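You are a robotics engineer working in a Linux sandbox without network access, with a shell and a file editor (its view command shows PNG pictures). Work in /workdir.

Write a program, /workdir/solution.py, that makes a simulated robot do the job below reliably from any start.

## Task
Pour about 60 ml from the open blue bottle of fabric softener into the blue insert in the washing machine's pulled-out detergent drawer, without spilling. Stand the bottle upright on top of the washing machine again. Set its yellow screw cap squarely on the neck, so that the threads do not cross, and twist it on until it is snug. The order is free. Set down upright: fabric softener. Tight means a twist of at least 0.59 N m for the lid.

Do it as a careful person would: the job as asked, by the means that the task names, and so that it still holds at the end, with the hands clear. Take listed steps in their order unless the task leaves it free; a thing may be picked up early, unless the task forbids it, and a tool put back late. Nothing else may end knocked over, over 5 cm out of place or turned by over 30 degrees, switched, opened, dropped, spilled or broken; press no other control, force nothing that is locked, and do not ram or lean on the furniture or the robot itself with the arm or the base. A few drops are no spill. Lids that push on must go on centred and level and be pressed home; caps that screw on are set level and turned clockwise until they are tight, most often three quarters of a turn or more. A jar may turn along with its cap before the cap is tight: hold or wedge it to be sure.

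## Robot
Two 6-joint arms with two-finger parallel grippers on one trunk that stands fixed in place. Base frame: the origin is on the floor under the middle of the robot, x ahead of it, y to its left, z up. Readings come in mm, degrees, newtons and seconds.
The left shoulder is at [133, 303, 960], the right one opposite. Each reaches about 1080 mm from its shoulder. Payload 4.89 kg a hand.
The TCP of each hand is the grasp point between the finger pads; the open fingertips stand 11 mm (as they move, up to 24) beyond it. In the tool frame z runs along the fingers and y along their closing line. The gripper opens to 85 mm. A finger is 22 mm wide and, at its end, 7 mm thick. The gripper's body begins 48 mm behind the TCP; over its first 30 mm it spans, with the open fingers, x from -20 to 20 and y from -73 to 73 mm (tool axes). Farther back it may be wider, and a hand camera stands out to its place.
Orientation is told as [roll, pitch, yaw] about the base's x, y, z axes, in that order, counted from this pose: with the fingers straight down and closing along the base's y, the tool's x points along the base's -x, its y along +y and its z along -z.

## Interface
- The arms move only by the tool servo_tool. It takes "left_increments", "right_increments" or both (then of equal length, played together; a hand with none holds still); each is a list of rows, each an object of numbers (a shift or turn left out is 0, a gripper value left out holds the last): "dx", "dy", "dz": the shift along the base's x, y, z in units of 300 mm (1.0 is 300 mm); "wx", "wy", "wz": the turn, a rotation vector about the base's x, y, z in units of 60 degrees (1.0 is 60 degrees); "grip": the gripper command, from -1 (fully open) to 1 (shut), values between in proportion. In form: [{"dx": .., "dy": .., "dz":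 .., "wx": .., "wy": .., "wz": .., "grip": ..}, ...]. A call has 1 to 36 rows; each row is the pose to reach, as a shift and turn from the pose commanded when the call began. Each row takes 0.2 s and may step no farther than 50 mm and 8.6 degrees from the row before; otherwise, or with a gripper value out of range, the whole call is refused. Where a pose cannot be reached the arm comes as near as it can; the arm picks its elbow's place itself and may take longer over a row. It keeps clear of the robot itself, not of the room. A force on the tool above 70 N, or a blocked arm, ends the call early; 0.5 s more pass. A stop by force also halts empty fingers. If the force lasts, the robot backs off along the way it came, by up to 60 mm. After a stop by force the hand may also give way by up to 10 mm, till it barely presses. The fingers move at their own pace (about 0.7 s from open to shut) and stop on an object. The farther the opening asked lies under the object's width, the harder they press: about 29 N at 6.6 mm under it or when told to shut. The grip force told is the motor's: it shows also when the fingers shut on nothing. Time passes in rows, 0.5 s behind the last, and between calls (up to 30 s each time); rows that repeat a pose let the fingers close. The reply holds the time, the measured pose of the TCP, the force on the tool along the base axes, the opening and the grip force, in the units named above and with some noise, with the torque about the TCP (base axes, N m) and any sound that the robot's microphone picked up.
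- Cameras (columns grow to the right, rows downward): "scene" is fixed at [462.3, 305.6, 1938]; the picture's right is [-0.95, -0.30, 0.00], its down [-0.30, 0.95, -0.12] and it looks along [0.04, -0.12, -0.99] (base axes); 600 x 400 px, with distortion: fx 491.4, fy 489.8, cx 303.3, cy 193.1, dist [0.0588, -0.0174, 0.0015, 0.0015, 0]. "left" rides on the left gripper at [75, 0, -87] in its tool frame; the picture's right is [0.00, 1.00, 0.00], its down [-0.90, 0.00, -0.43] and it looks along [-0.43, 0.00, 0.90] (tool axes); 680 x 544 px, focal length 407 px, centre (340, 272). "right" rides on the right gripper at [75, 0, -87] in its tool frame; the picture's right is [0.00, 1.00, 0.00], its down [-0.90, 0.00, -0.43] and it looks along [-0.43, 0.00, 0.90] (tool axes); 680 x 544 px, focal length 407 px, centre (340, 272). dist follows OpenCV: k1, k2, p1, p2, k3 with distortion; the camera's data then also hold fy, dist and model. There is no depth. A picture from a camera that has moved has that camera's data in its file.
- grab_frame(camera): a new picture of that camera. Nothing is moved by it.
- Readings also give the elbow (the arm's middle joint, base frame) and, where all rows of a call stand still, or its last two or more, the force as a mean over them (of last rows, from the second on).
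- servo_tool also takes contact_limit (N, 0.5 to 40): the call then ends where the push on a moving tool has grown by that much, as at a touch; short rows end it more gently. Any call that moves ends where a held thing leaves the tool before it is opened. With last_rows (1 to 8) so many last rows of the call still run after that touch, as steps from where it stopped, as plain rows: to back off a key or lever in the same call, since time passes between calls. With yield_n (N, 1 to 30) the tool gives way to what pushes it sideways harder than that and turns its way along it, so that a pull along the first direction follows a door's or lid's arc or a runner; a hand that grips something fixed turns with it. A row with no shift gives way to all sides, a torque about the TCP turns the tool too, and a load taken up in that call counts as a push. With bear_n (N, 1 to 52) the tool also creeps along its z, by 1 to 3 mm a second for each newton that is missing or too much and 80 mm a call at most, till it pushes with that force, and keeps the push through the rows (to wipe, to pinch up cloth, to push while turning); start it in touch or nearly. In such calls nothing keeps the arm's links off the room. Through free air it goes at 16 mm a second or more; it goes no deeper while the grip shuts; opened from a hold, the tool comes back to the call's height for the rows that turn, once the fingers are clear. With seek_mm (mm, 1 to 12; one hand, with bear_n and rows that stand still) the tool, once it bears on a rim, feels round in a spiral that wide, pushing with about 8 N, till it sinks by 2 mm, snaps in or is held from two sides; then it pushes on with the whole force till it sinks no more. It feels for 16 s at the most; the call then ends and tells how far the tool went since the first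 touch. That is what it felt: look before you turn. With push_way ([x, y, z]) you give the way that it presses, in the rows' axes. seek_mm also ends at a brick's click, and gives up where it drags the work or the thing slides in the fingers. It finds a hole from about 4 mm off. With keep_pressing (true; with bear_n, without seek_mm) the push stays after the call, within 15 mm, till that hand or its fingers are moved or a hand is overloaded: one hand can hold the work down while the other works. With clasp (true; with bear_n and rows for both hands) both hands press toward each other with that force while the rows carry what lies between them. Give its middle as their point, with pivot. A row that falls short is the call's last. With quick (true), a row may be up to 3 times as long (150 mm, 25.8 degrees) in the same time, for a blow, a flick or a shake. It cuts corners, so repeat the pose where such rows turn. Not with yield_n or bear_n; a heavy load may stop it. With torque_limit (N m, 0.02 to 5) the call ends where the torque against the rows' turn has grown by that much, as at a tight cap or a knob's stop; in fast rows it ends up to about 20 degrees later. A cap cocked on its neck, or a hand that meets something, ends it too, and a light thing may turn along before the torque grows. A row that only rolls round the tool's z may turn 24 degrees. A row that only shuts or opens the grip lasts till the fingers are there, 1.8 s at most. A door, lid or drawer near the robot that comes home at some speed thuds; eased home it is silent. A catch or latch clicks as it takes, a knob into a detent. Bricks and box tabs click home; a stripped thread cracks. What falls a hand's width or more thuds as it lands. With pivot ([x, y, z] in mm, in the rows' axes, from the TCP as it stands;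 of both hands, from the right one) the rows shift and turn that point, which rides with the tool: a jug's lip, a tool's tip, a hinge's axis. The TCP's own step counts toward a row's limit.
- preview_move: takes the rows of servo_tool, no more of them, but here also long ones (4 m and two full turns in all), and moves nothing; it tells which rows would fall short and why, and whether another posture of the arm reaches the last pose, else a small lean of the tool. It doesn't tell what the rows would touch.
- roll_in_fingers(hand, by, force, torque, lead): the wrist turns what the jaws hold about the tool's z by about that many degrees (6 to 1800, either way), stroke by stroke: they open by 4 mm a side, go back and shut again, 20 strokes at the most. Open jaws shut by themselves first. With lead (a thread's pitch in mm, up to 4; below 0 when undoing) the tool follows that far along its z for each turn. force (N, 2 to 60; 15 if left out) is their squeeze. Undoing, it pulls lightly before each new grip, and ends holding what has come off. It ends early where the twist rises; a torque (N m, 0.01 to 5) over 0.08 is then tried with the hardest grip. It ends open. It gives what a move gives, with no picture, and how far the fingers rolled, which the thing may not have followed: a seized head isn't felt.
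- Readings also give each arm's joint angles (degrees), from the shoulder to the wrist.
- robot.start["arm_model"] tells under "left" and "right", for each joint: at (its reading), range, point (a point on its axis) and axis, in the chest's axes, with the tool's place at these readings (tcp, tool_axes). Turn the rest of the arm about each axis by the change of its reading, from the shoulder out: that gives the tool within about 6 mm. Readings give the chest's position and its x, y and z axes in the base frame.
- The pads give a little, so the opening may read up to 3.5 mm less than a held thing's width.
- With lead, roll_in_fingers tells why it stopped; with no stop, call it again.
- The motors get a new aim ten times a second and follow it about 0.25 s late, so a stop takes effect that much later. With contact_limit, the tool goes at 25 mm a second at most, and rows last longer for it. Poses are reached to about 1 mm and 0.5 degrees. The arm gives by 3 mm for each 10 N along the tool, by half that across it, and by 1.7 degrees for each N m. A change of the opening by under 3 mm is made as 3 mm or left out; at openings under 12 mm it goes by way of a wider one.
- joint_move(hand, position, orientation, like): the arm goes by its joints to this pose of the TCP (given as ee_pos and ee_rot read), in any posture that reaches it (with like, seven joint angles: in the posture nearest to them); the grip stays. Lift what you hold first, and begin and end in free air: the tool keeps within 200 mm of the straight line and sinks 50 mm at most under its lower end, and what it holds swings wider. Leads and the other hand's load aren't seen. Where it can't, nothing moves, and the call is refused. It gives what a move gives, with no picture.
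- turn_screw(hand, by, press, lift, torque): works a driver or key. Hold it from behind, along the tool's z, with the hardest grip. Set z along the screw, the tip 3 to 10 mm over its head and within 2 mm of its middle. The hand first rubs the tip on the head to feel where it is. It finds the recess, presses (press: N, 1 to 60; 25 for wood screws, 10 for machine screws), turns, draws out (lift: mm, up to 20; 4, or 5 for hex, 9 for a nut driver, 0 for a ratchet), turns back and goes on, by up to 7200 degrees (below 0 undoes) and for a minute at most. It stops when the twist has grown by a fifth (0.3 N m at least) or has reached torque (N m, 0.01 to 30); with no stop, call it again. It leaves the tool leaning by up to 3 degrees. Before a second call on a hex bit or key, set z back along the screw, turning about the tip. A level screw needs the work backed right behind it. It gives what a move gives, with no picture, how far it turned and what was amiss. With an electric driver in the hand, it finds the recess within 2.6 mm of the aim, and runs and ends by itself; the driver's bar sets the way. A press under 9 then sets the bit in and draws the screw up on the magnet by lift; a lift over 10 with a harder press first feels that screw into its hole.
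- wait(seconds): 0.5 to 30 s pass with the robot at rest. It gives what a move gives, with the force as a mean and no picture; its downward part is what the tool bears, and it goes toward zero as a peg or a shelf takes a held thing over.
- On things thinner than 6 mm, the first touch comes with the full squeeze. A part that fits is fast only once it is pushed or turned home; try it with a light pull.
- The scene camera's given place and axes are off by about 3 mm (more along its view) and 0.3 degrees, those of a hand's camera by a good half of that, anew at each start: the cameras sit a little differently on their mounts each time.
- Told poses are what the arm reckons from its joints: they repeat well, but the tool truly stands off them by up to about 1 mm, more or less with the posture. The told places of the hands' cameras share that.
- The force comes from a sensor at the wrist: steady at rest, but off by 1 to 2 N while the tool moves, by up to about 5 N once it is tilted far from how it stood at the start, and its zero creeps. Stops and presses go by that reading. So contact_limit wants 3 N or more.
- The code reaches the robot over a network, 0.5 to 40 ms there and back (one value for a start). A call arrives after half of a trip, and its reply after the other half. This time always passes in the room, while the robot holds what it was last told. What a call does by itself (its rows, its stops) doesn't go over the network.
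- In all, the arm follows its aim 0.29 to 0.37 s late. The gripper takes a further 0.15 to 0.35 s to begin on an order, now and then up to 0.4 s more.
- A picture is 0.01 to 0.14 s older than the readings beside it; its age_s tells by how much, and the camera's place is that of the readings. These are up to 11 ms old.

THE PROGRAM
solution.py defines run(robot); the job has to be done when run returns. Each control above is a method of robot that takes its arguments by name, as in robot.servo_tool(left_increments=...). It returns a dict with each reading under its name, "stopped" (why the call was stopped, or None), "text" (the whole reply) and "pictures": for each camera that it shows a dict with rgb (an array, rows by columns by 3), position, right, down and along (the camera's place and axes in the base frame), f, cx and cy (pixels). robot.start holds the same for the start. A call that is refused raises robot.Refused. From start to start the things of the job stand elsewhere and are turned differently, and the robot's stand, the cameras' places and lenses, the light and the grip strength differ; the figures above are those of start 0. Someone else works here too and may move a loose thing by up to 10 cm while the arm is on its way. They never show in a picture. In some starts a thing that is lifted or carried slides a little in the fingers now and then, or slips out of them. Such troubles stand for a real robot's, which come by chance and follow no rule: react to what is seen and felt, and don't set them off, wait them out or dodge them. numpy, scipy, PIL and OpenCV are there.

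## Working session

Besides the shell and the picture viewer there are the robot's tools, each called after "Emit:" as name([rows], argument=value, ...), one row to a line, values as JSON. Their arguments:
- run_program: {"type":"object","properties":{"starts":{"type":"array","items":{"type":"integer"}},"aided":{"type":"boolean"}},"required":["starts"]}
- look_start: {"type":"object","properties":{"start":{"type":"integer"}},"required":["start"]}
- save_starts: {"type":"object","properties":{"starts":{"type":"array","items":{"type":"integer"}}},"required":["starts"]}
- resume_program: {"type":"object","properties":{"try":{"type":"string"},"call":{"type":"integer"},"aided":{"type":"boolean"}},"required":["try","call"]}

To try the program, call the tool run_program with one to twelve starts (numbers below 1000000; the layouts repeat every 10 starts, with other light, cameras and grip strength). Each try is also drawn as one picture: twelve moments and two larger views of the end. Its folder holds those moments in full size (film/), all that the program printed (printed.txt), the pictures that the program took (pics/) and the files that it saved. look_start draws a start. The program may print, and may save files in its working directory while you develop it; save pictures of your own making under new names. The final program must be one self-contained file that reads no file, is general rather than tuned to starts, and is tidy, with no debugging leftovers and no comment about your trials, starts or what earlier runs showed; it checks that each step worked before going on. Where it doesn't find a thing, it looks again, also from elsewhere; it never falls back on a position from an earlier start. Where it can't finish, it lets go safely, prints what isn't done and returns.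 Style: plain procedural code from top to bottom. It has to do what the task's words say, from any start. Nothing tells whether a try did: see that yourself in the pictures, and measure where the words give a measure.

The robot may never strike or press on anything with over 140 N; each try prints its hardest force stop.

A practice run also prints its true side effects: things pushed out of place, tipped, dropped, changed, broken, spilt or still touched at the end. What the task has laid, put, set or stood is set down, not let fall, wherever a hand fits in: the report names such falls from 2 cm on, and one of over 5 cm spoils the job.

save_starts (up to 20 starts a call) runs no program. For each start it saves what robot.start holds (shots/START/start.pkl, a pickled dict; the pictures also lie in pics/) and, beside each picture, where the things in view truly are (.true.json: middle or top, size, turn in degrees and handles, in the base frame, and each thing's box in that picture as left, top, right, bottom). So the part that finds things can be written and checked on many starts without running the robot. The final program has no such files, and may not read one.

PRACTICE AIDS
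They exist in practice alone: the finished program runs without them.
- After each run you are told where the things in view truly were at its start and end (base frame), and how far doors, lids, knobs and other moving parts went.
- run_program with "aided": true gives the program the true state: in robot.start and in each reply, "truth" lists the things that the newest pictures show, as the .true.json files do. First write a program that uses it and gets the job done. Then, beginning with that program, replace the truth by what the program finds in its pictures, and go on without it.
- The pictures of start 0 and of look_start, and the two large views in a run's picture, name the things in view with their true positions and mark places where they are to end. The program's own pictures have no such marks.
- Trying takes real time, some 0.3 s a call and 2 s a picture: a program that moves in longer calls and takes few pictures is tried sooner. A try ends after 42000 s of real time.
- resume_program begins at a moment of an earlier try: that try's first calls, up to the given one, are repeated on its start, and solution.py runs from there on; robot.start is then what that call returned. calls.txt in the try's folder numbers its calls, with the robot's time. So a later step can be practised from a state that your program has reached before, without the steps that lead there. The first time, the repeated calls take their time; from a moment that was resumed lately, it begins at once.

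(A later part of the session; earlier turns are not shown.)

```bash
cd /workdir && ls -la . src dev runs && cat build.sh && wc -l src/*.py && cat src/a_base.py
```

```text
.:
total 92
drwxr-xr-x  8 agent agent  4096 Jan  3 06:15 .
drwxr-xr-x 22 root  root   4096 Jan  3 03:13 ..
-rwxr-xr-x  1 agent agent   188 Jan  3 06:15 build.sh
drwxr-xr-x  2 agent agent  4096 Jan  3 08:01 dev
drwxr-xr-x  2 agent agent  4096 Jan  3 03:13 pics
drwxr-xr-x 20 agent agent  4096 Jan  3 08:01 runs
drwxr-xr-x 22 agent agent  4096 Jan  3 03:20 shots
-rw-r--r--  1 agent agent 55153 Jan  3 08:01 solution.py
drwxr-xr-x  2 agent agent  4096 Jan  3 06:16 src
drwxr-xr-x  3 agent agent  4096 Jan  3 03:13 start0

dev:
total 13500
drwxr-xr-x 2 agent agent    4096 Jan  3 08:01 .
drwxr-xr-x 8 agent agent    4096 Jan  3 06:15 ..
-rw-r--r-- 1 agent agent   87111 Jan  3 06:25 a.png
-rw-r--r-- 1 agent agent    1537 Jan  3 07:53 alt.py
-rw-r--r-- 1 agent agent 1178709 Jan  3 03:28 b.png
-rw-r--r-- 1 agent agent     781 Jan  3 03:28 crop.py
-rw-r--r-- 1 agent agent    2003 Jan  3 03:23 e1.py
-rw-r--r-- 1 agent agent    1486 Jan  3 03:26 e2.py
-rw-r--r-- 1 agent agent    2140 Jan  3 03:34 e3.py
-rw-r--r-- 1 agent agent    1249 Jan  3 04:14 e4.py
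-rw-r--r-- 1 agent agent    1998 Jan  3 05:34 e5.py
-rw-r--r-- 1 agent agent    1515 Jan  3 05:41 e6.py
-rw-r--r-- 1 agent agent    6016 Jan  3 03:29 lib0.py
-rw-r--r-- 1 agent agent    8510 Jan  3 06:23 mock.py
-rw-r--r-- 1 agent agent     663 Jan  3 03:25 mont.py
-rw-r--r-- 1 agent agent     979 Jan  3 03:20 ov.py
-rw-r--r-- 1 agent agent 3922246 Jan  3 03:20 ov_left.png
-rw-r--r-- 1 agent agent 4402767 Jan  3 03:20 ov_right.png
-rw-r--r-- 1 agent agent 4066790 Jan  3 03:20 ov_scene.png
-rw-r--r-- 1 agent agent     477 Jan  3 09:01 showlog.py
-rw-r--r-- 1 agent agent    2568 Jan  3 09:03 simdose.py
-rw-r--r-- 1 agent agent     618 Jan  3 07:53 simdose2.py
-rw-r--r-- 1 agent agent     319 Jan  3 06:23 sub.py
-rw-r--r-- 1 agent agent     991 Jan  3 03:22 t1.py
-rw-r--r-- 1 agent agent    4979 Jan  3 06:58 t10.py
-rw-r--r-- 1 agent agent    1402 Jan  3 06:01 t2.py
-rw-r--r-- 1 agent agent    2030 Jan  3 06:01 t3.py
-rw-r--r-- 1 agent agent    1654 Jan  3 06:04 t4.py
-rw-r--r-- 1 agent agent    1145 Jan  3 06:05 t5.py
-rw-r--r-- 1 agent agent    1378 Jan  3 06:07 t6.py
-rw-r--r-- 1 agent agent    1240 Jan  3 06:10 t7.py
-rw-r--r-- 1 agent agent     645 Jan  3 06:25 t8.py
-rw-r--r-- 1 agent agent     583 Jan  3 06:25 t9.py
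-rw-r--r-- 1 agent agent    3098 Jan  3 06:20 trace.py
-rw-r--r-- 1 agent agent    1246 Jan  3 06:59 x1.py
-rw-r--r-- 1 agent agent    1247 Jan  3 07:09 x2.py
-rw-r--r-- 1 agent agent     611 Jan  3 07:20 x3.py
-rw-r--r-- 1 agent agent     729 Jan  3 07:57 x4.py
-rw-r--r-- 1 agent agent     608 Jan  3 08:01 x5.py
-rw-r--r-- 1 agent agent    1537 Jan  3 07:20 xlib.py

runs:
total 80
drwxr-xr-x 20 agent agent 4096 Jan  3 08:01 .
drwxr-xr-x  8 agent agent 4096 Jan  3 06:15 ..
drwxr-xr-x  4 agent agent 4096 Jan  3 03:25 002_start1
drwxr-xr-x  4 agent agent 4096 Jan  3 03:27 003_start1
drwxr-xr-x  4 agent agent 4096 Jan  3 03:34 004_start1
drwxr-xr-x  4 agent agent 4096 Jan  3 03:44 005_start1
drwxr-xr-x  4 agent agent 4096 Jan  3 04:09 006_start1
drwxr-xr-x  4 agent agent 4096 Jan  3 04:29 007_start1
drwxr-xr-x  4 agent agent 4096 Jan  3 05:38 008_start1
drwxr-xr-x  4 agent agent 4096 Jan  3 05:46 009_start1
drwxr-xr-x  4 agent agent 4096 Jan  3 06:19 010_start0
drwxr-xr-x  4 agent agent 4096 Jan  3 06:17 010_start7
drwxr-xr-x  4 agent agent 4096 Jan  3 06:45 011_start0
drwxr-xr-x  4 agent agent 4096 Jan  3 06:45 011_start2
drwxr-xr-x  4 agent agent 4096 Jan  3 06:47 011_start7
drwxr-xr-x  3 agent agent 4096 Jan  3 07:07 012_start2
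drwxr-xr-x  3 agent agent 4096 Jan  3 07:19 013_start2
drwxr-xr-x  4 agent agent 4096 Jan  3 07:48 014_start2
drwxr-xr-x  4 agent agent 4096 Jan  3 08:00 015_start2
drwxr-xr-x  4 agent agent 4096 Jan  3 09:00 016_start2

src:
total 84
drwxr-xr-x 2 agent agent  4096 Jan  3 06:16 .
drwxr-xr-x 8 agent agent  4096 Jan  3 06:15 ..
-rw-r--r-- 1 agent agent 11927 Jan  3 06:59 a_base.py
-rw-r--r-- 1 agent agent  8350 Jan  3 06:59 b_see.py
-rw-r--r-- 1 agent agent  8483 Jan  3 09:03 c_plan.py
-rw-r--r-- 1 agent agent  5089 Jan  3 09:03 d_move.py
-rw-r--r-- 1 agent agent  9235 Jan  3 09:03 e_steps.py
-rw-r--r-- 1 agent agent  6373 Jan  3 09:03 f_pour.py
-rw-r--r-- 1 agent agent  5237 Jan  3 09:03 g_cap.py
-rw-r--r-- 1 agent agent  2935 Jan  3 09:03 h_run.py
#!/bin/bash
cd /workdir; cat src/[a-h]_*.py "$@" > solution.py; python -m pyflakes solution.py 2>/dev/null; python -c "import ast;ast.parse(open('solution.py').read())"; wc -l solution.py
  264 src/a_base.py
  161 src/b_see.py
  154 src/c_plan.py
  118 src/d_move.py
  198 src/e_steps.py
  156 src/f_pour.py
  111 src/g_cap.py
   69 src/h_run.py
 1231 total
"""Pour fabric softener into the washing machine's drawer, stand the bottle back and screw its cap on.

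One hand (the holder) grips the bottle from the side, pours by rolling and steadies the bottle afterwards.
The other (the capper) works from above: it watches, turns the bottle by its neck if need be, and fits the cap.
Units are mm, degrees, N and s. Poses are 4 x 4 matrices in the base frame; `w` holds what is known of the world.
"""
import warnings
from types import SimpleNamespace

import cv2
import numpy as np
from scipy.optimize import least_squares
from scipy.spatial.transform import Rotation

warnings.filterwarnings('ignore', 'Gimbal lock')     # a level hand has many equal sets of Euler angles

HANDS = ('right', 'left')
UP = np.array([0., 0., 1.])

DOSE = 60.              # ml
TWIST = 0.78            # N m, safely above the 0.59 that counts as tight
TOP = 850.              # height of the washing machine's top
INSERT_FOOT = 741.      # height of the drawer's floor
MOUTH = 237.            # heights over the bottle's foot: the mouth as it shows in pictures,
RIM = 263.              # the rim that the cap meets and the liquid runs over,
NECK_GRIP = 254.        # and where the neck is gripped from above
CAP_GRIP = 28.          # height of the grip over the cap's lower edge
CAP_SEAT = 29.          # how far the cap sinks over the neck before the thread takes it

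# Boxes in the machine's frame: origin under its front left corner, x along the front, y toward the wall.
FURNITURE = np.array([[[0, 0, 0], [1200, 500, TOP]],               # washing machine and dryer
                      [[197, -50, 0], [1200, 0, 815]],             # their dials and doors
                      [[15, -200, 0], [197, -148, 817]],           # the drawer's front and handle
                      [[-3000, -3000, 0], [3000, 3000, 797]],      # the drawer and all else that is low
                      [[-3000, 500, 0], [3000, 3000, 3000]]])      # the wall
MAST = np.array([[-115, -35, 0], [-45, 35, 2000]])                 # on the robot's trunk, in the base frame
# Upright cylinders (x, radius, height) that enclose each loose thing with room to spare.
BULK = {'bottle': [(-23, 42, 215), (23, 42, 215), (0, 28, RIM + 3)], 'cap': [(0, 35, 40)],
        'soap': [(0, 39, 140), (0, 28, 186)]}


class Trouble(Exception):
    """A step did not work out."""


# ---------------------------------------------------------------- geometry

def turn(axis, degrees):
    return Rotation.from_rotvec(np.radians(degrees) * np.asarray(axis, float)).as_matrix()


def pose(position, axes=np.eye(3)):
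    frame = np.eye(4)
    frame[:3, :3], frame[:3, 3] = axes, position
    return frame


def standing(x, y, yaw=0., z=TOP):
    return pose([x, y, z], turn(UP, yaw))


def yaw_of(frame):
    return np.degrees(np.arctan2(frame[1, 0], frame[0, 0]))


def place(frames, points):
    """Points given in each of the frames, in the frames' parent."""
    return np.asarray(points, float) @ np.swapaxes(frames[..., :3, :3], -1, -2) + frames[..., None, :3, 3]


def raised(frame, height):
    return pose(height * UP) @ frame


def backed(tool, distance):
    """The tool's pose drawn back along its fingers."""
    return tool @ pose([0, 0, -distance])


def from_above(position, yaw, lean=0.):
    """A pose with the fingers down, leaning toward the yaw that the hand's camera faces."""
    return pose(position, turn(UP, yaw) @ turn([0, 1, 0], 180 - lean))


def difference(a, b):
    """Shift and rotation vector that lead from pose a to pose b."""
    return b[:3, 3] - a[:3, 3], np.degrees(Rotation.from_matrix(b[:3, :3] @ a[:3, :3].T).as_rotvec())


def distance(a, b):
    return np.linalg.norm(a[:3, 3] - b[:3, 3])


def between(a, b, parts):
    """Poses at these parts of the straight way from a to b."""
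    shift, rotation = difference(a, b)
    frames = np.tile(a, (len(parts), 1, 1))
    frames[:, :3, :3] = turn(np.outer(parts, rotation), 1) @ a[:3, :3]
    frames[:, :3, 3] += np.outer(parts, shift)
    return frames


def eased(steps):
    """Parts of a way, from rest to rest, none of which is longer than the steps-th part."""
    count = int(np.pi / 2 * steps) + 1
    return (1 - np.cos(np.pi * np.arange(1, count + 1) / count)) / 2


def route(*poses, step=45.):
    """Poses on straight lines through the given ones, at most step mm and a sixth as many degrees apart."""
    legs = []
    for a, b in zip(poses, poses[1:]):
        shift, rotation = np.linalg.norm(difference(a, b), axis=1)
        legs.append(between(a, b, eased(max(shift, 6 * rotation) / step)))
    return np.concatenate(legs)


def rings(sections, squareness=1., count=24):
    """Points on level ovals, each given as (height, half length, half width)."""
    angle = np.linspace(0, 2 * np.pi, count, endpoint=False)
    x, y = (np.sign(v) * np.abs(v) ** (1 / squareness) for v in (np.cos(angle), np.sin(angle)))
    return np.vstack([np.column_stack([a * x, b * y, np.full(count, z)]) for z, a, b in sections])


SIDE_GRIP = pose([-10, 0, 110], [[0, 0, 1], [0, -1, 0], [1, 0, 0]])    # the holder's tool in the bottle's frame
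BOTTLE_HULL = rings([(0, 56, 33), (70, 56, 33), (135, 56, 33), (195, 56, 33), (230, 23, 23), (RIM, 23, 23)], 1.3, 12)
CAP_HULL = rings([(0, 25, 25)], count=8)


# ---------------------------------------------------------------- the arms

SHOULDER = np.array([60., -420., 960.])     # of the right arm; the left arm is its mirror image
UPPER_ARM, FOREARM, WRIST_SIDE, WRIST_LINK, HAND_LENGTH = 425., 392., 134., 100., 242.
JOINT_LIMITS = np.array([[-165, -90, 20, -60, 22, -170], [165, 105, 146, 265, 135, 170]])
# Spheres (x, y, z, radius) round the gripper and its camera, in the tool's frame.
HAND_SPHERES = np.array([[0, 0, -95, 46], [85, 0, -100, 34], [-50, 0, -75, 28], [0, 48, -40, 28], [0, -48, -40, 28],
                         [0, 44, 2, 15], [0, -44, 2, 15]], float)
TRUNK_END, FOREARM_END, WRIST_END = 7, 12, 17       # where these parts end in the list of an arm's spheres


def mirror(hand):
    return np.array([1., 1. if hand == 'right' else -1., 1.])


def dot(a, b):
    return (a * b).sum(-1)


def joints_for(hand, tools, wrist):
    """Joint angles for tool poses, elbow up, NaN where out of reach. wrist is the sign of the fifth joint."""
    tools = np.asarray(tools).reshape(-1, 4, 4)
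    x, z, tcp = (tools[:, :3, k] * mirror(hand) for k in (0, 2, 3))
    centre = tcp - HAND_LENGTH * z - SHOULDER
    with np.errstate(invalid='ignore', divide='ignore'):
        pan = np.arctan2(centre[:, 1], centre[:, 0]) - np.arcsin(WRIST_SIDE / np.hypot(centre[:, 0], centre[:, 1]))
        out = np.column_stack([np.cos(pan), np.sin(pan), 0 * pan])
        side = np.cross(UP, out)
        bend = wrist * np.arccos(dot(z, side))
        link = np.cross(z, side) / np.sin(bend)[:, None]
        end = centre - WRIST_LINK * link
        far, high = dot(end, out), end[:, 2]
        elbow = np.arccos((far ** 2 + high ** 2 - UPPER_ARM ** 2 - FOREARM ** 2) / (2 * UPPER_ARM * FOREARM))
        lift = np.arctan2(far, high) - np.arctan2(FOREARM * np.sin(elbow), UPPER_ARM + FOREARM * np.cos(elbow))
        nod = (lift + elbow - np.arctan2(-link[:, 2], dot(link, out)) + 1.3) % (2 * np.pi) - 1.3
        roll = np.arctan2(-dot(x, np.cross(z, link)), -dot(x, link))
    return np.degrees(np.column_stack([pan, lift, elbow, nod, bend, roll]))


def arm_spheres(hand, joints, load=()):
    """Centres (one set for each row of joints) and radii of spheres round the arm, its hand and the load."""
    pan, lift, elbow, nod, bend, roll = np.radians(np.atleast_2d(joints)).T[:, :, None]
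    out = np.hstack([np.cos(pan), np.sin(pan), 0 * pan])
    side = np.cross(UP, out)
    upper, fore, link, across = (out * np.sin(a) + UP * np.cos(a) for a in
                                 (lift, lift + elbow, lift + elbow - nod + np.pi / 2, lift + elbow - nod + np.pi))
    z = across * np.sin(bend) + side * np.cos(bend)
    x = -link * np.cos(roll) - np.cross(z, link) * np.sin(roll)
    knee = SHOULDER + UPPER_ARM * upper
    end = knee + FOREARM * fore
    centre = end + WRIST_SIDE * side + WRIST_LINK * link
    spheres = [(SHOULDER + 0 * z, 90), (SHOULDER - 100 * UP + 0 * z, 90)]
    spheres += [(SHOULDER + 138 * side + t * UPPER_ARM * upper, 78) for t in (0, .25, .5, .75, 1)]
    spheres += [(knee + 7 * side + t * FOREARM * fore, r) for t, r in ((0, 75), (.2, 60), (.4, 60), (.6, 60), (.8, 60))]
    spheres += [(end - 5 * side, 65), (end + WRIST_SIDE * side - 12 * link, 65), (centre - 12 * z, 63),
                (centre + 50 * z, 55), (centre + 100 * z, 55)]
    x, z, tcp = x * mirror(hand), z * mirror(hand), (centre + HAND_LENGTH * z) * mirror(hand)
    carried = np.vstack([HAND_SPHERES, *load])
    centres = np.concatenate([np.stack([c for c, _ in spheres], 1) * mirror(hand),
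                              tcp[:, None] + carried[:, :3] @ np.stack([x, np.cross(z, x), z], 1)], 1)
    return centres, np.r_[[r for _, r in spheres], carried[:, 3]]


def load_of(hull, grip, margin):
    """Spheres round a held thing, in the tool's frame. grip is the tool's pose in the thing's frame."""
    return [np.column_stack([place(np.linalg.inv(grip), hull), np.full(len(hull), margin)])]


def sphere_gap(a, b):
    """Least gap between two sets of spheres, for each row of the first."""
    square = dot(a[0], a[0])[:, :, None] + dot(b[0], b[0])[:, None] - 2 * a[0] @ np.swapaxes(b[0], 1, 2)
    return (np.sqrt(np.abs(square)) - a[1][:, None] - b[1]).min((1, 2))


def box_gap(points, box):
    beyond = np.maximum(box[0] - points, points - box[1])
    return np.linalg.norm(np.maximum(beyond, 0), axis=-1) + np.minimum(beyond.max(-1), 0)


def room_round(w, hand, joints, things, load=()):
    """For each row of joints, the room that the arm keeps from the furniture, the things and itself."""
    centres, radii = arm_spheres(hand, joints, load)
    local = place(np.linalg.inv(w.machine), centres)
    gaps = [box_gap(local, box) for box in FURNITURE] + [box_gap(centres, MAST)]
    for name, frame in things.items():
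        for x, radius, height in BULK[name]:
            offset = centres - place(frame, [[x, 0, 0]])
            aside, above = np.hypot(offset[..., 0], offset[..., 1]) - radius, offset[..., 2] - height
            gaps.append(np.hypot(np.maximum(aside, 0), np.maximum(above, 0)))
    room = (np.min(gaps, 0) - radii)[:, TRUNK_END - 3:].min(1)
    for near, far in ((TRUNK_END, FOREARM_END), (FOREARM_END, WRIST_END)):
        room = np.minimum(room, sphere_gap((centres[:, :near], radii[:near]), (centres[:, far:], radii[far:])))
    return room


def clearance(w, hand, joints, things, load=()):
    """The room round the arm or its distance from joint limits and singular postures, whichever is less."""
    angles = np.array(joints)
    angles[:, 4] = np.abs(angles[:, 4])
    slack = 3 * np.minimum(angles - JOINT_LIMITS[0], JOINT_LIMITS[1] - angles).min(1)
    return np.nan_to_num(np.minimum(room_round(w, hand, joints, things, load), slack), nan=-1000.)


def swept(hand, joints, load=()):
    """All the spheres that an arm passes through, as one set."""
    centres, radii = arm_spheres(hand, joints, load)
    return centres.reshape(1, -1, 3), np.tile(radii, len(centres))


def other(hand):
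    return 'left' if hand == 'right' else 'right'


def without(w, *names):
    """The things on the top that are in the way, leaving out those named."""
    return {name: frame for name, frame in w.things.items() if name in BULK and name not in names}


def tool_of(w, hand):
    axes = Rotation.from_euler('xyz', w.reply[hand + '_ee_rot'], degrees=True).as_matrix()
    return pose(w.reply[hand + '_ee_pos'], axes @ np.diag([-1., 1., -1.]))


def joints_of(w, hand):
    return np.delete(w.reply[hand + '_joint angles'], 2)[None]


def wrist_of(w, hand):
    return np.sign(joints_of(w, hand)[0, 4])


def body_of(w, hand):
    return arm_spheres(hand, joints_of(w, hand))
```

```bash
cd /workdir && cat src/b_see.py
```

```text
# ---------------------------------------------------------------- seeing

# For each thing: range of hue, least saturation, least brightness, height of its foot, and its outline.
LOOKS = {
    'bottle': ((216, 250), .40, .03, TOP, np.vstack([rings([(MOUTH, 21.8, 21.8)]), rings(
        [(2, 49.5, 19), (40, 51.5, 21), (130, 54.6, 28.5), (150, 55, 30.7), (170, 54, 30.8)], 1.3)])),
    'cap': ((33, 64), .50, .20, TOP, rings([(0, 24.2, 24.2), (35.5, 23.5, 23.5)], count=60)),
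    'soap': ((85, 160), .18, .10, TOP, rings([(2, 29, 29), (128, 28.5, 28.5)])),
    'insert': ((190, 216), .30, .08, INSERT_FOOT, rings([(12, 54, 54), (50, 55, 55)], 3.5, 32)),
}
COMPASS = rings([(0, 1, 1)], count=32)[:, :2].T


def project(picture, points):
    offset = np.asarray(points) - picture['position']
    depth = np.maximum(offset @ picture['along'], 1.)
    x, y = (np.clip(offset @ picture[axis] / depth, -1.5, 1.5) for axis in ('right', 'down'))
    k1, k2, p1, p2, k3 = picture.get('dist', np.zeros(5))
    r2 = x * x + y * y
    gain = 1 + r2 * (k1 + r2 * (k2 + r2 * k3))
    x, y = x * gain + 2 * p1 * x * y + p2 * (r2 + 2 * x * x), y * gain + p1 * (r2 + 2 * y * y) + 2 * p2 * x * y
    return np.stack([picture['cx'] + picture['f'] * x, picture['cy'] + picture.get('fy', picture['f']) * y], -1)


def on_level(picture, pixel, z):
    """The point at height z that a pixel shows, lens distortion aside."""
    x, y = (np.asarray(pixel) - [picture['cx'], picture['cy']]) / picture['f']
    ray = x * np.array(picture['right']) + y * np.array(picture['down']) + picture['along']
    return picture['position'] + ray * (z - picture['position'][2]) / ray[2]


def pixels_per_mm(picture, point):
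    return picture['f'] / max((point - np.array(picture['position'])) @ picture['along'], 30.)


def outline_mask(picture, points, grow=0):
    mask = np.zeros(picture['rgb'].shape[:2], np.uint8)
    cv2.fillConvexPoly(mask, cv2.convexHull(np.round(project(picture, points)).astype(np.int32)), 1)
    return cv2.dilate(mask, np.ones((2 * grow + 1, 2 * grow + 1), np.uint8)) > 0


def hsv_of(picture):
    smooth = cv2.GaussianBlur(np.asarray(picture['rgb'], np.float32) / 255, (3, 3), 0)
    return cv2.split(cv2.cvtColor(smooth, cv2.COLOR_RGB2HSV))


def colour_mask(picture, name):
    (low, high), least_saturation, least_value = LOOKS[name][:3]
    hue, saturation, value = hsv_of(picture)
    mask = (hue > low) & (hue < high) & (saturation > least_saturation) & (value > least_value)
    return cv2.morphologyEx(mask.astype(np.uint8), cv2.MORPH_OPEN, np.ones((3, 3), np.uint8)) > 0


def fit_outline(picture, mask, shape, frame_for, guesses):
    """Fit a shape's convex outline to a mask. frame_for makes the shape's pose from the numbers sought.

    Returns the pose and the share of the outline that agrees with the mask.
    """
    hull = cv2.convexHull(np.argwhere(mask)[:, ::-1].astype(np.int32))[:, 0]
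    reach = hull @ COMPASS
    tips = hull[reach.argmax(0)]
    whole = ((tips > 1) & (tips < np.array(mask.shape[::-1]) - 2)).all(1)

    def misfit(numbers):
        return whole * ((project(picture, place(frame_for(numbers), shape)) @ COMPASS).max(0) - reach.max(0) - .5)

    rough = [least_squares(misfit, guess, loss='soft_l1', f_scale=2., max_nfev=25).x for guess in guesses]
    best = min((least_squares(misfit, start, loss='cauchy', max_nfev=25) for start in rough), key=lambda fit: fit.cost)
    frame = frame_for(best.x)
    tolerance = 1.2 + 1.5 * pixels_per_mm(picture, place(frame, shape).mean(0))
    return frame, np.mean(whole & (np.abs(best.fun) < tolerance))


def plausible(w, name, frame):
    """Whether a thing of this kind can be at this place."""
    if w.machine is None:
        return np.hypot(*frame[:2, 3]) < 1200
    x, y = (np.linalg.inv(w.machine) @ frame)[:2, 3]
    return (20 < x < 200 and -150 < y < 20) if name == 'insert' else (0 < x < 700 and 0 < y < 490)


def sightings(w, picture, name):
    """Poses at which a picture shows the thing, each with the share of its outline that fits, the best first."""
    foot, shape = LOOKS[name][3:]
    mask = colour_mask(picture, name)
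    if name == 'cap' and 'bottle' in w.things:
        mask &= ~outline_mask(picture, place(w.things['bottle'], LOOKS['bottle'][4]), 2)
    middle = foot + .6 * shape[:, 2].max()
    scale = picture['f'] / max(picture['position'][2] - middle, 100.)
    bridge = 1 + 2 * int(scale * (40 if name == 'soap' else 4))
    count, labels, _, _ = cv2.connectedComponentsWithStats(cv2.dilate(mask.astype(np.uint8), np.ones((bridge, bridge))))
    found = []
    for label in range(1, count):
        blob = mask & (labels == label)
        if blob.sum() < 40:
            continue
        x, y, _ = on_level(picture, np.argwhere(blob).mean(0)[::-1], middle)
        if blob.sum() < .15 * outline_mask(picture, place(standing(x, y, 0, foot), shape)).sum():
            continue
        yaws = {'bottle': (0, 60, 120), 'insert': (0, 30, 60)}.get(name, (0,))
        frame, share = fit_outline(picture, blob, shape, lambda n: standing(*n, foot), [(x, y, yaw) for yaw in yaws])
        if share > .4 and plausible(w, name, frame):
            found.append((share, frame))
    return sorted(found, key=lambda sighting: -sighting[0])


def machine_from(picture, insert):
    """The machine's frame and how well it fits, from the front and left edges of its top beside the insert."""
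    span = np.arange(-700., 700., 2.)
    x, y = np.meshgrid(insert[0, 3] + span, insert[1, 3] + span)
    pixels = project(picture, np.stack([x, y, np.full_like(x, TOP)], -1)).astype(np.float32)
    _, saturation, value = hsv_of(picture)
    white = np.log(value * (1 - saturation) + .05)
    plan = cv2.remap(white, pixels[..., 0], pixels[..., 1], cv2.INTER_LINEAR, borderValue=np.nan)
    front, left = np.arange(10., 560., 14.), np.arange(10., 460., 14.)
    edge = np.vstack([np.column_stack([front, 0 * front]), np.column_stack([0 * left, left])])
    inward = np.repeat([[0., 8.], [8., 0.]], [len(front), len(left)], 0)
    corners = -np.mgrid[70:146:4, -112:1:4].reshape(2, -1).T
    best = (-1., None)
    for yaw in np.arange(0., 360., 1.5):
        axes = turn(UP, yaw)[:2, :2]
        inner, outer = (np.round(((corners[:, None] + edge + k * inward) @ axes.T - span[0]) / 2).astype(int)
                        for k in (1, -1))
        step = plan[inner[..., 1], inner[..., 0]] - plan[outer[..., 1], outer[..., 0]]
        score = np.nan_to_num(np.tanh(step / .4)).mean(1)
        if score.max() > best[0]:
            best = (score.max(), standing(*(insert[:2, 3] + axes @ corners[score.argmax()]), yaw, 0))
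    return best


def best_sighting(w, pictures, name, least=.4):
    found = [sighting for picture in pictures for sighting in sightings(w, picture, name) if sighting[0] > least]
    return max(found, key=lambda sighting: sighting[0])[1] if found else None


def mouth_in(picture, bottle):
    """The middle of the bottle's mouth, from the edge of the dark disc that it shows; None if there is no such disc."""
    ring, radii = rings([(0, 1, 1)], count=60), np.arange(14., 29., .2)
    centre = place(bottle, [[0, 0, MOUTH]])[0]
    brightness = np.log(hsv_of(picture)[2] + .1)
    for _ in range(2):
        pixels = project(picture, centre + ring[:, None] * radii[:, None]).astype(np.float32)
        profile = cv2.remap(brightness, pixels[..., 0], pixels[..., 1], cv2.INTER_LINEAR)
        edge = (centre + ring * radii[3:-3][(profile[:, 6:] - profile[:, :-6]).argmax(1), None])[:, :2]
        fit = least_squares(lambda n: np.linalg.norm(edge - n[:2], axis=1) - n[2], [*centre[:2], 21.],
                            loss='cauchy', f_scale=.3)
        centre[:2] = fit.x[:2]
    return centre if np.mean(np.abs(fit.fun) < .8) > .6 and abs(fit.x[2] - 21.3) < 1.8 else None


def held_thing_in(picture, name, expected, frame_for):
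    """The pose of a thing near its expected pose, with the three freedoms of frame_for; None if it is not there."""
    shape = LOOKS[name][4]
    grow = int(25 * pixels_per_mm(picture, place(expected, shape).mean(0)))
    mask = colour_mask(picture, name) & outline_mask(picture, place(expected, shape), grow)
    if mask.sum() < 200:
        return None
    frame, share = fit_outline(picture, mask, shape, lambda n: expected @ frame_for(n), [np.zeros(3)])
    return frame if share > .45 else None
```

```bash
cd /workdir && cat src/c_plan.py src/d_move.py
```

```text
# ---------------------------------------------------------------- planning

TILTS = np.arange(0., 111., 5.)
APPROACH = 125.         # a hand starts this far from its grip
LEANS = (0, 20, 35)     # a hand from above may lean by so much to reach farther
CARRY = 25.             # the holder carries the bottle this high over the top,
HOP = 19.               # and a hand from above moves a thing this high over it


def room_at(w, hand, wrist, tools, things, load=(), avoid=None):
    """The joints for tool poses and the clearance at each, also from the spheres to avoid."""
    joints = joints_for(hand, tools, wrist)
    room = clearance(w, hand, joints, things, load)
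    if avoid is not None:
        room = np.fmin(room, sphere_gap(arm_spheres(hand, joints, load), avoid))
    return joints, room


def way_between(w, hand, wrist, start, goal, things, load=(), avoid=None, step=45.):
    """A clear path from start to goal and its joints: straight, over the things or by a point aside. Else None."""
    def detours():
        yield []
        for height in (1050, 1190, 1270):
            yield [raised(end, height - end[2, 3]) for end in (start, goal) if end[2, 3] < height - 10]
        shifts = sorted(np.mgrid[-240:241:80, -240:241:80, 0:241:80].reshape(3, -1).T, key=np.linalg.norm)
        points = np.array([pose(shift) for shift in shifts]) @ between(start, goal, [.5])
        yield from points[room_at(w, hand, wrist, points, things, load, avoid)[1] > 5][:30, None]

    for detour in detours():
        path = route(start, *detour, goal, step=step)
        joints, room = room_at(w, hand, wrist, [start, *path], things, load, avoid)
        if np.abs(np.diff(joints, axis=0)).max() < 40 and room.min() >= min(0, room[0], room[-1]) - 3:
            return path, joints
    return None


def grips_from_above(w, hand, spot, things, avoid=None, leans=(0,), least=0):
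    """Clear poses for gripping at a spot from above, the most comfortable first."""
    for lean in leans:
        grips = np.array([from_above(spot, yaw, lean) for yaw in range(0, 360, 15)])
        joints, room = room_at(w, hand, 1, grips, things, (), avoid)
        room = np.minimum(room, room_at(w, hand, 1, backed(grips, APPROACH), things, (), avoid)[1])
        order = np.argsort(np.abs(joints[:, 5]) / 10 - np.minimum(room, 10))
        yield from grips[order][room[order] >= least]


def pouring_pose(pour, tilt):
    """The bottle's pose at a tilt, with its lip over the aim."""
    axes = turn(UP, pour.yaw) @ turn([1, 0, 0], -pour.side * tilt)
    lip = np.r_[pour.aim[:2] - 8 * pour.side * turn(UP, pour.yaw)[:2, 1], np.interp(tilt, TILTS, pour.heights)]
    return pose(lip - axes @ [0, 21 * pour.side, RIM], axes)


def pouring_aim(w):
    """The middle of that part of the insert which is not under the machine's front."""
    x, y = (np.linalg.inv(w.machine) @ w.things['insert'])[:2, 3]
    return place(w.machine, [[x, min(y, (y - 58) / 2), 0]])[0]


def pour_options(w, holder):
    """Ways for a hand to pour, each with the lowest lip heights that keep everything clear, the best first."""
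    load, things, options = load_of(BOTTLE_HULL, SIDE_GRIP, 16), without(w, 'bottle'), []
    for yaw in yaw_of(w.machine) + np.arange(0, 360, 15):
        for side, wrist in ((1, -1), (-1, -1), (1, 1), (-1, 1)):
            pour = SimpleNamespace(holder=holder, wrist=wrist, yaw=yaw, side=side, aim=pouring_aim(w), heights=0 * TILTS)
            bottles = np.array([pouring_pose(pour, tilt) for tilt in TILTS])
            pour.heights += 825 - place(bottles, BOTTLE_HULL)[..., 2].min(1)
            for _ in range(12):
                tools = bottles @ SIDE_GRIP
                tools[:, 2, 3] += pour.heights
                joints = joints_for(holder, tools, wrist)
                if not np.abs(joints[0, 5]) < 90:
                    break
                room = clearance(w, holder, joints, things, load)
                if room.min() >= 0:
                    pour.heights[TILTS >= 85] = pour.heights[TILTS >= 85].max()
                    pour.heights = np.maximum.accumulate(pour.heights[::-1])[::-1]
                    pour.cost = pour.heights[-1] + np.abs(joints[:, 2] - 100).max() - min(np.abs(joints[:, 4]).min(), 45)
                    options.append(pour)
                    break
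                pour.heights += 8 * (room < 0)
    return sorted(options, key=lambda option: option.cost)


def station_room(w, pour, bottles):
    """For bottles standing so, the room for the holder to grip them from the side and the capper from above."""
    capper, things = other(pour.holder), without(w, 'bottle')
    shoulder = SHOULDER * mirror(capper)
    necks = np.array([from_above(foot + RIM * UP, np.degrees(np.arctan2(*(foot - shoulder)[1::-1])))
                      for foot in bottles[:, :3, 3]])
    room = np.full(len(bottles), 30.)
    for back in (0, APPROACH):
        holding = joints_for(pour.holder, backed(bottles @ SIDE_GRIP, back), pour.wrist)
        capping = joints_for(capper, backed(necks, back), 1)
        room = np.min([room, clearance(w, pour.holder, holding, things), clearance(w, capper, capping, things),
                       sphere_gap(arm_spheres(pour.holder, holding), arm_spheres(capper, capping))], 0)
    for frame in things.values():
        room = np.minimum(room, np.linalg.norm(bottles[:, :2, 3] - frame[:2, 3], axis=1) - 125)
    return np.nan_to_num(room, nan=-1000.)


def leads_to_pour(w, pour, bottle):
    """Whether the holder can carry the bottle between this place and the insert."""
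    return way_between(w, pour.holder, pour.wrist, raised(bottle, CARRY) @ SIDE_GRIP, pouring_pose(pour, 0) @ SIDE_GRIP,
                       without(w, 'bottle'), load_of(BOTTLE_HULL, SIDE_GRIP, 10)) is not None


def stations(w, pour, near, reaches=((0,), LEANS)):
    """Places well within the top where the holder can stand the bottle and the capper close it, the best first."""
    bottles = np.array([w.machine @ standing(x, y, yaw) for x in range(90, 491, 40) for y in range(120, 341, 36)
                        for yaw in range(0, 360, 15)])
    room = station_room(w, pour, bottles)
    twist = np.degrees(np.arccos(np.clip(bottles[:, :3, 0] @ turn(UP, pour.yaw)[:, 0], -1, 1)))
    order = np.argsort(np.linalg.norm(bottles[:, :2, 3] - near[:2], axis=1) / 25 + twist / 6 - room)
    for leans in reaches:
        for bottle in bottles[order][room[order] >= 0][:100]:
            holder = arm_spheres(pour.holder, joints_for(pour.holder, bottle @ SIDE_GRIP, pour.wrist))
            grips = grips_from_above(w, other(pour.holder), w.things['cap'][:3, 3] + CAP_GRIP * UP,
                                     dict(without(w, 'cap'), bottle=bottle), holder, leans, least=3)
            if next(grips, None) is not None and leads_to_pour(w, pour, bottle):
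                yield bottle


def pour_sweep(pour):
    joints = joints_for(pour.holder, [pouring_pose(pour, tilt) @ SIDE_GRIP for tilt in TILTS[::2]], pour.wrist)
    return swept(pour.holder, joints, load_of(BOTTLE_HULL, SIDE_GRIP, 25))


def watch_poses(w, pour):
    """Poses from which the capper's camera sees the insert and the bottle's neck, clear of the pouring arm."""
    capper, mouth = other(pour.holder), pour.yaw + 90 * pour.side
    choices = [(off, far, z) for off in range(-135, 136, 15) for far in (90, 130, 170, 210) for z in (990, 1050, 1110)]
    tools = np.array([from_above(pour.aim + turn(UP, mouth + off) @ [far, 0, z], mouth + off + 180)
                      for off, far, z in choices])
    _, room = room_at(w, capper, 1, tools, without(w, 'bottle'), (), pour_sweep(pour))
    behind_front = place(np.linalg.inv(w.machine) @ tools, [[75, 0, -87]])[:, 0, 1]
    cost = np.abs(choices) @ [.2, 1, 1] + 3 * np.maximum(behind_front + 20, 0)
    order = np.argsort(cost)
    return tools[order][room[order] >= 5]


def choose_pour(w):
    """The holder and its way of pouring: the best that has a station on the top to go with it."""
    options = [option for hand in HANDS for option in pour_options(w, hand)[:8]]
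    for pour in options:
        watch = watch_poses(w, pour)
        pour.cost += distance(watch[0], pose(pour.aim + 800 * UP)) / 4 if len(watch) else 200
    for leans in ((0,), LEANS):
        for pour in sorted(options, key=lambda option: option.cost):
            if next(stations(w, pour, pour.aim, [leans]), None) is not None:
                return pour
    raise Trouble('found no way to reach both the bottle and the insert')


# ---------------------------------------------------------------- moving

OPEN, SHUT = -1., 1.


def increments(start, path):
    names = ('dx', 'dy', 'dz', 'wx', 'wy', 'wz')
    steps = (difference(start, frame) for frame in path)
    return [dict(zip(names, np.r_[shift / 300, rotation / 60].tolist())) for shift, rotation in steps]


def servo(w, hand, rows, **options):
    """Play rows with one hand. Returns why the call was stopped, if it was."""
    w.reply = w.robot.servo_tool(**{hand + '_increments': rows}, **options)
    return w.reply['stopped']


def follow(w, hand, path, **options):
    for first in range(0, len(path), 36):
        part = path[first:first + 36]
        stopped = servo(w, hand, increments(tool_of(w, hand), part), **options)
        shift, rotation = difference(tool_of(w, hand), part[-1])
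        if stopped or np.linalg.norm(shift) > 8 or np.linalg.norm(rotation) > 4:
            raise Trouble(stopped or f'the {hand} hand fell short of its goal')


def go_straight(w, hand, goal, step=25., **options):
    follow(w, hand, route(tool_of(w, hand), goal, step=step), **options)


def set_grip(w, hand, grip):
    """Open or shut the fingers and return their gap."""
    servo(w, hand, [{'grip': grip}])
    return w.reply[hand + '_finger_gap']


def is_holding(w, hand):
    return w.reply[hand + '_finger_gap'] > 20 and w.reply[hand + '_grasp_force'] > 8


def look(w, *cameras):
    return [w.robot.grab_frame(camera=camera)['pictures'][camera] for camera in cameras]


def make_way(w, hand, passing):
    """Move an idle hand to the nearest place that is clear of the spheres that the other arm is to pass through."""
    if sphere_gap(body_of(w, hand), passing)[0] > -10:
        return
    if is_holding(w, hand):
        raise Trouble('the arms are in each other\'s way')
    start, wrist = tool_of(w, hand), wrist_of(w, hand)
    shifts = sorted(np.mgrid[-400:401:80, -480:481:80, 0:241:120].reshape(3, -1).T, key=np.linalg.norm)
    goals = np.array([pose(shift) @ start for shift in shifts])
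    for goal in goals[clearance(w, hand, joints_for(hand, goals, wrist), without(w)) > 10]:
        if sphere_gap(arm_spheres(hand, joints_for(hand, goal, wrist)), passing)[0] > 20:
            way = way_between(w, hand, wrist, start, goal, without(w), avoid=body_of(w, other(hand)))
            if way:
                return follow(w, hand, way[0])
    raise Trouble(f'the {hand} hand has no room to make way')


def flip_wrist(w, hand, toward, wrist):
    """Bring the wrist into its other posture by a joint move, high above everything, on the way to a pose."""
    for height, back in ((1250, 0), (1250, 120), (1200, 120), (1250, -120), (1200, 240)):
        goal = backed(toward, back)
        goal[2, 3] = height
        end = joints_for(hand, goal, wrist)
        joints = np.linspace(joints_of(w, hand)[0], end[0], 24)
        if clearance(w, hand, end, without(w))[0] < 0 or room_round(w, hand, joints, without(w)).min() < 0:
            continue
        make_way(w, other(hand), swept(hand, joints))
        angles = Rotation.from_matrix(goal[:3, :3] @ np.diag([-1., 1., -1.])).as_euler('xyz', degrees=True)
        try:
            w.reply = w.robot.joint_move(hand=hand, position=goal[:3, 3].tolist(), orientation=angles.tolist(),
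                                         like=np.insert(end[0], 2, 0).tolist())
        except w.robot.Refused:
            continue
        if wrist_of(w, hand) == wrist:
            return
    raise Trouble(f'the {hand} wrist cannot be turned over')


def travel(w, hand, goal, things, wrist=1, load=(), step=45.):
    """Move a hand through free air to a goal, with the other hand making way if it has to."""
    if wrist_of(w, hand) != wrist:
        flip_wrist(w, hand, goal, wrist)
    start = tool_of(w, hand)
    way = (way_between(w, hand, wrist, start, goal, things, load, body_of(w, other(hand)), step)
           or way_between(w, hand, wrist, start, goal, things, load, None, step))
    if way is None:
        raise Trouble(f'the {hand} hand has no clear way to its goal')
    make_way(w, other(hand), swept(hand, way[1], load))
    follow(w, hand, way[0])


def touch_down(w, hand, height):
    """Lower a held thing until it is borne; the TCP should then be at about this height."""
    for _ in range(4):
        start = tool_of(w, hand)
        depth = min(start[2, 3] - height + 8, 54)
        stopped = servo(w, hand, increments(start, [raised(start, -d) for d in np.arange(1.5, depth, 1.5)]),
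                        contact_limit=4)
        if not is_holding(w, hand):
            raise Trouble('the held thing slipped out')
        if stopped and (tool_of(w, hand)[2, 3] < height + 3 or distance(start, tool_of(w, hand)) < 2.5):
            del w.lifted[hand]
            return
        height = min(height, tool_of(w, hand)[2, 3] - 2)
    raise Trouble('felt no support under the held thing')


def withdraw(w, hand):
    """Open a hand and draw it back from what it held."""
    set_grip(w, hand, OPEN)
    tool = tool_of(w, hand)
    go_straight(w, hand, backed(tool, APPROACH))
```

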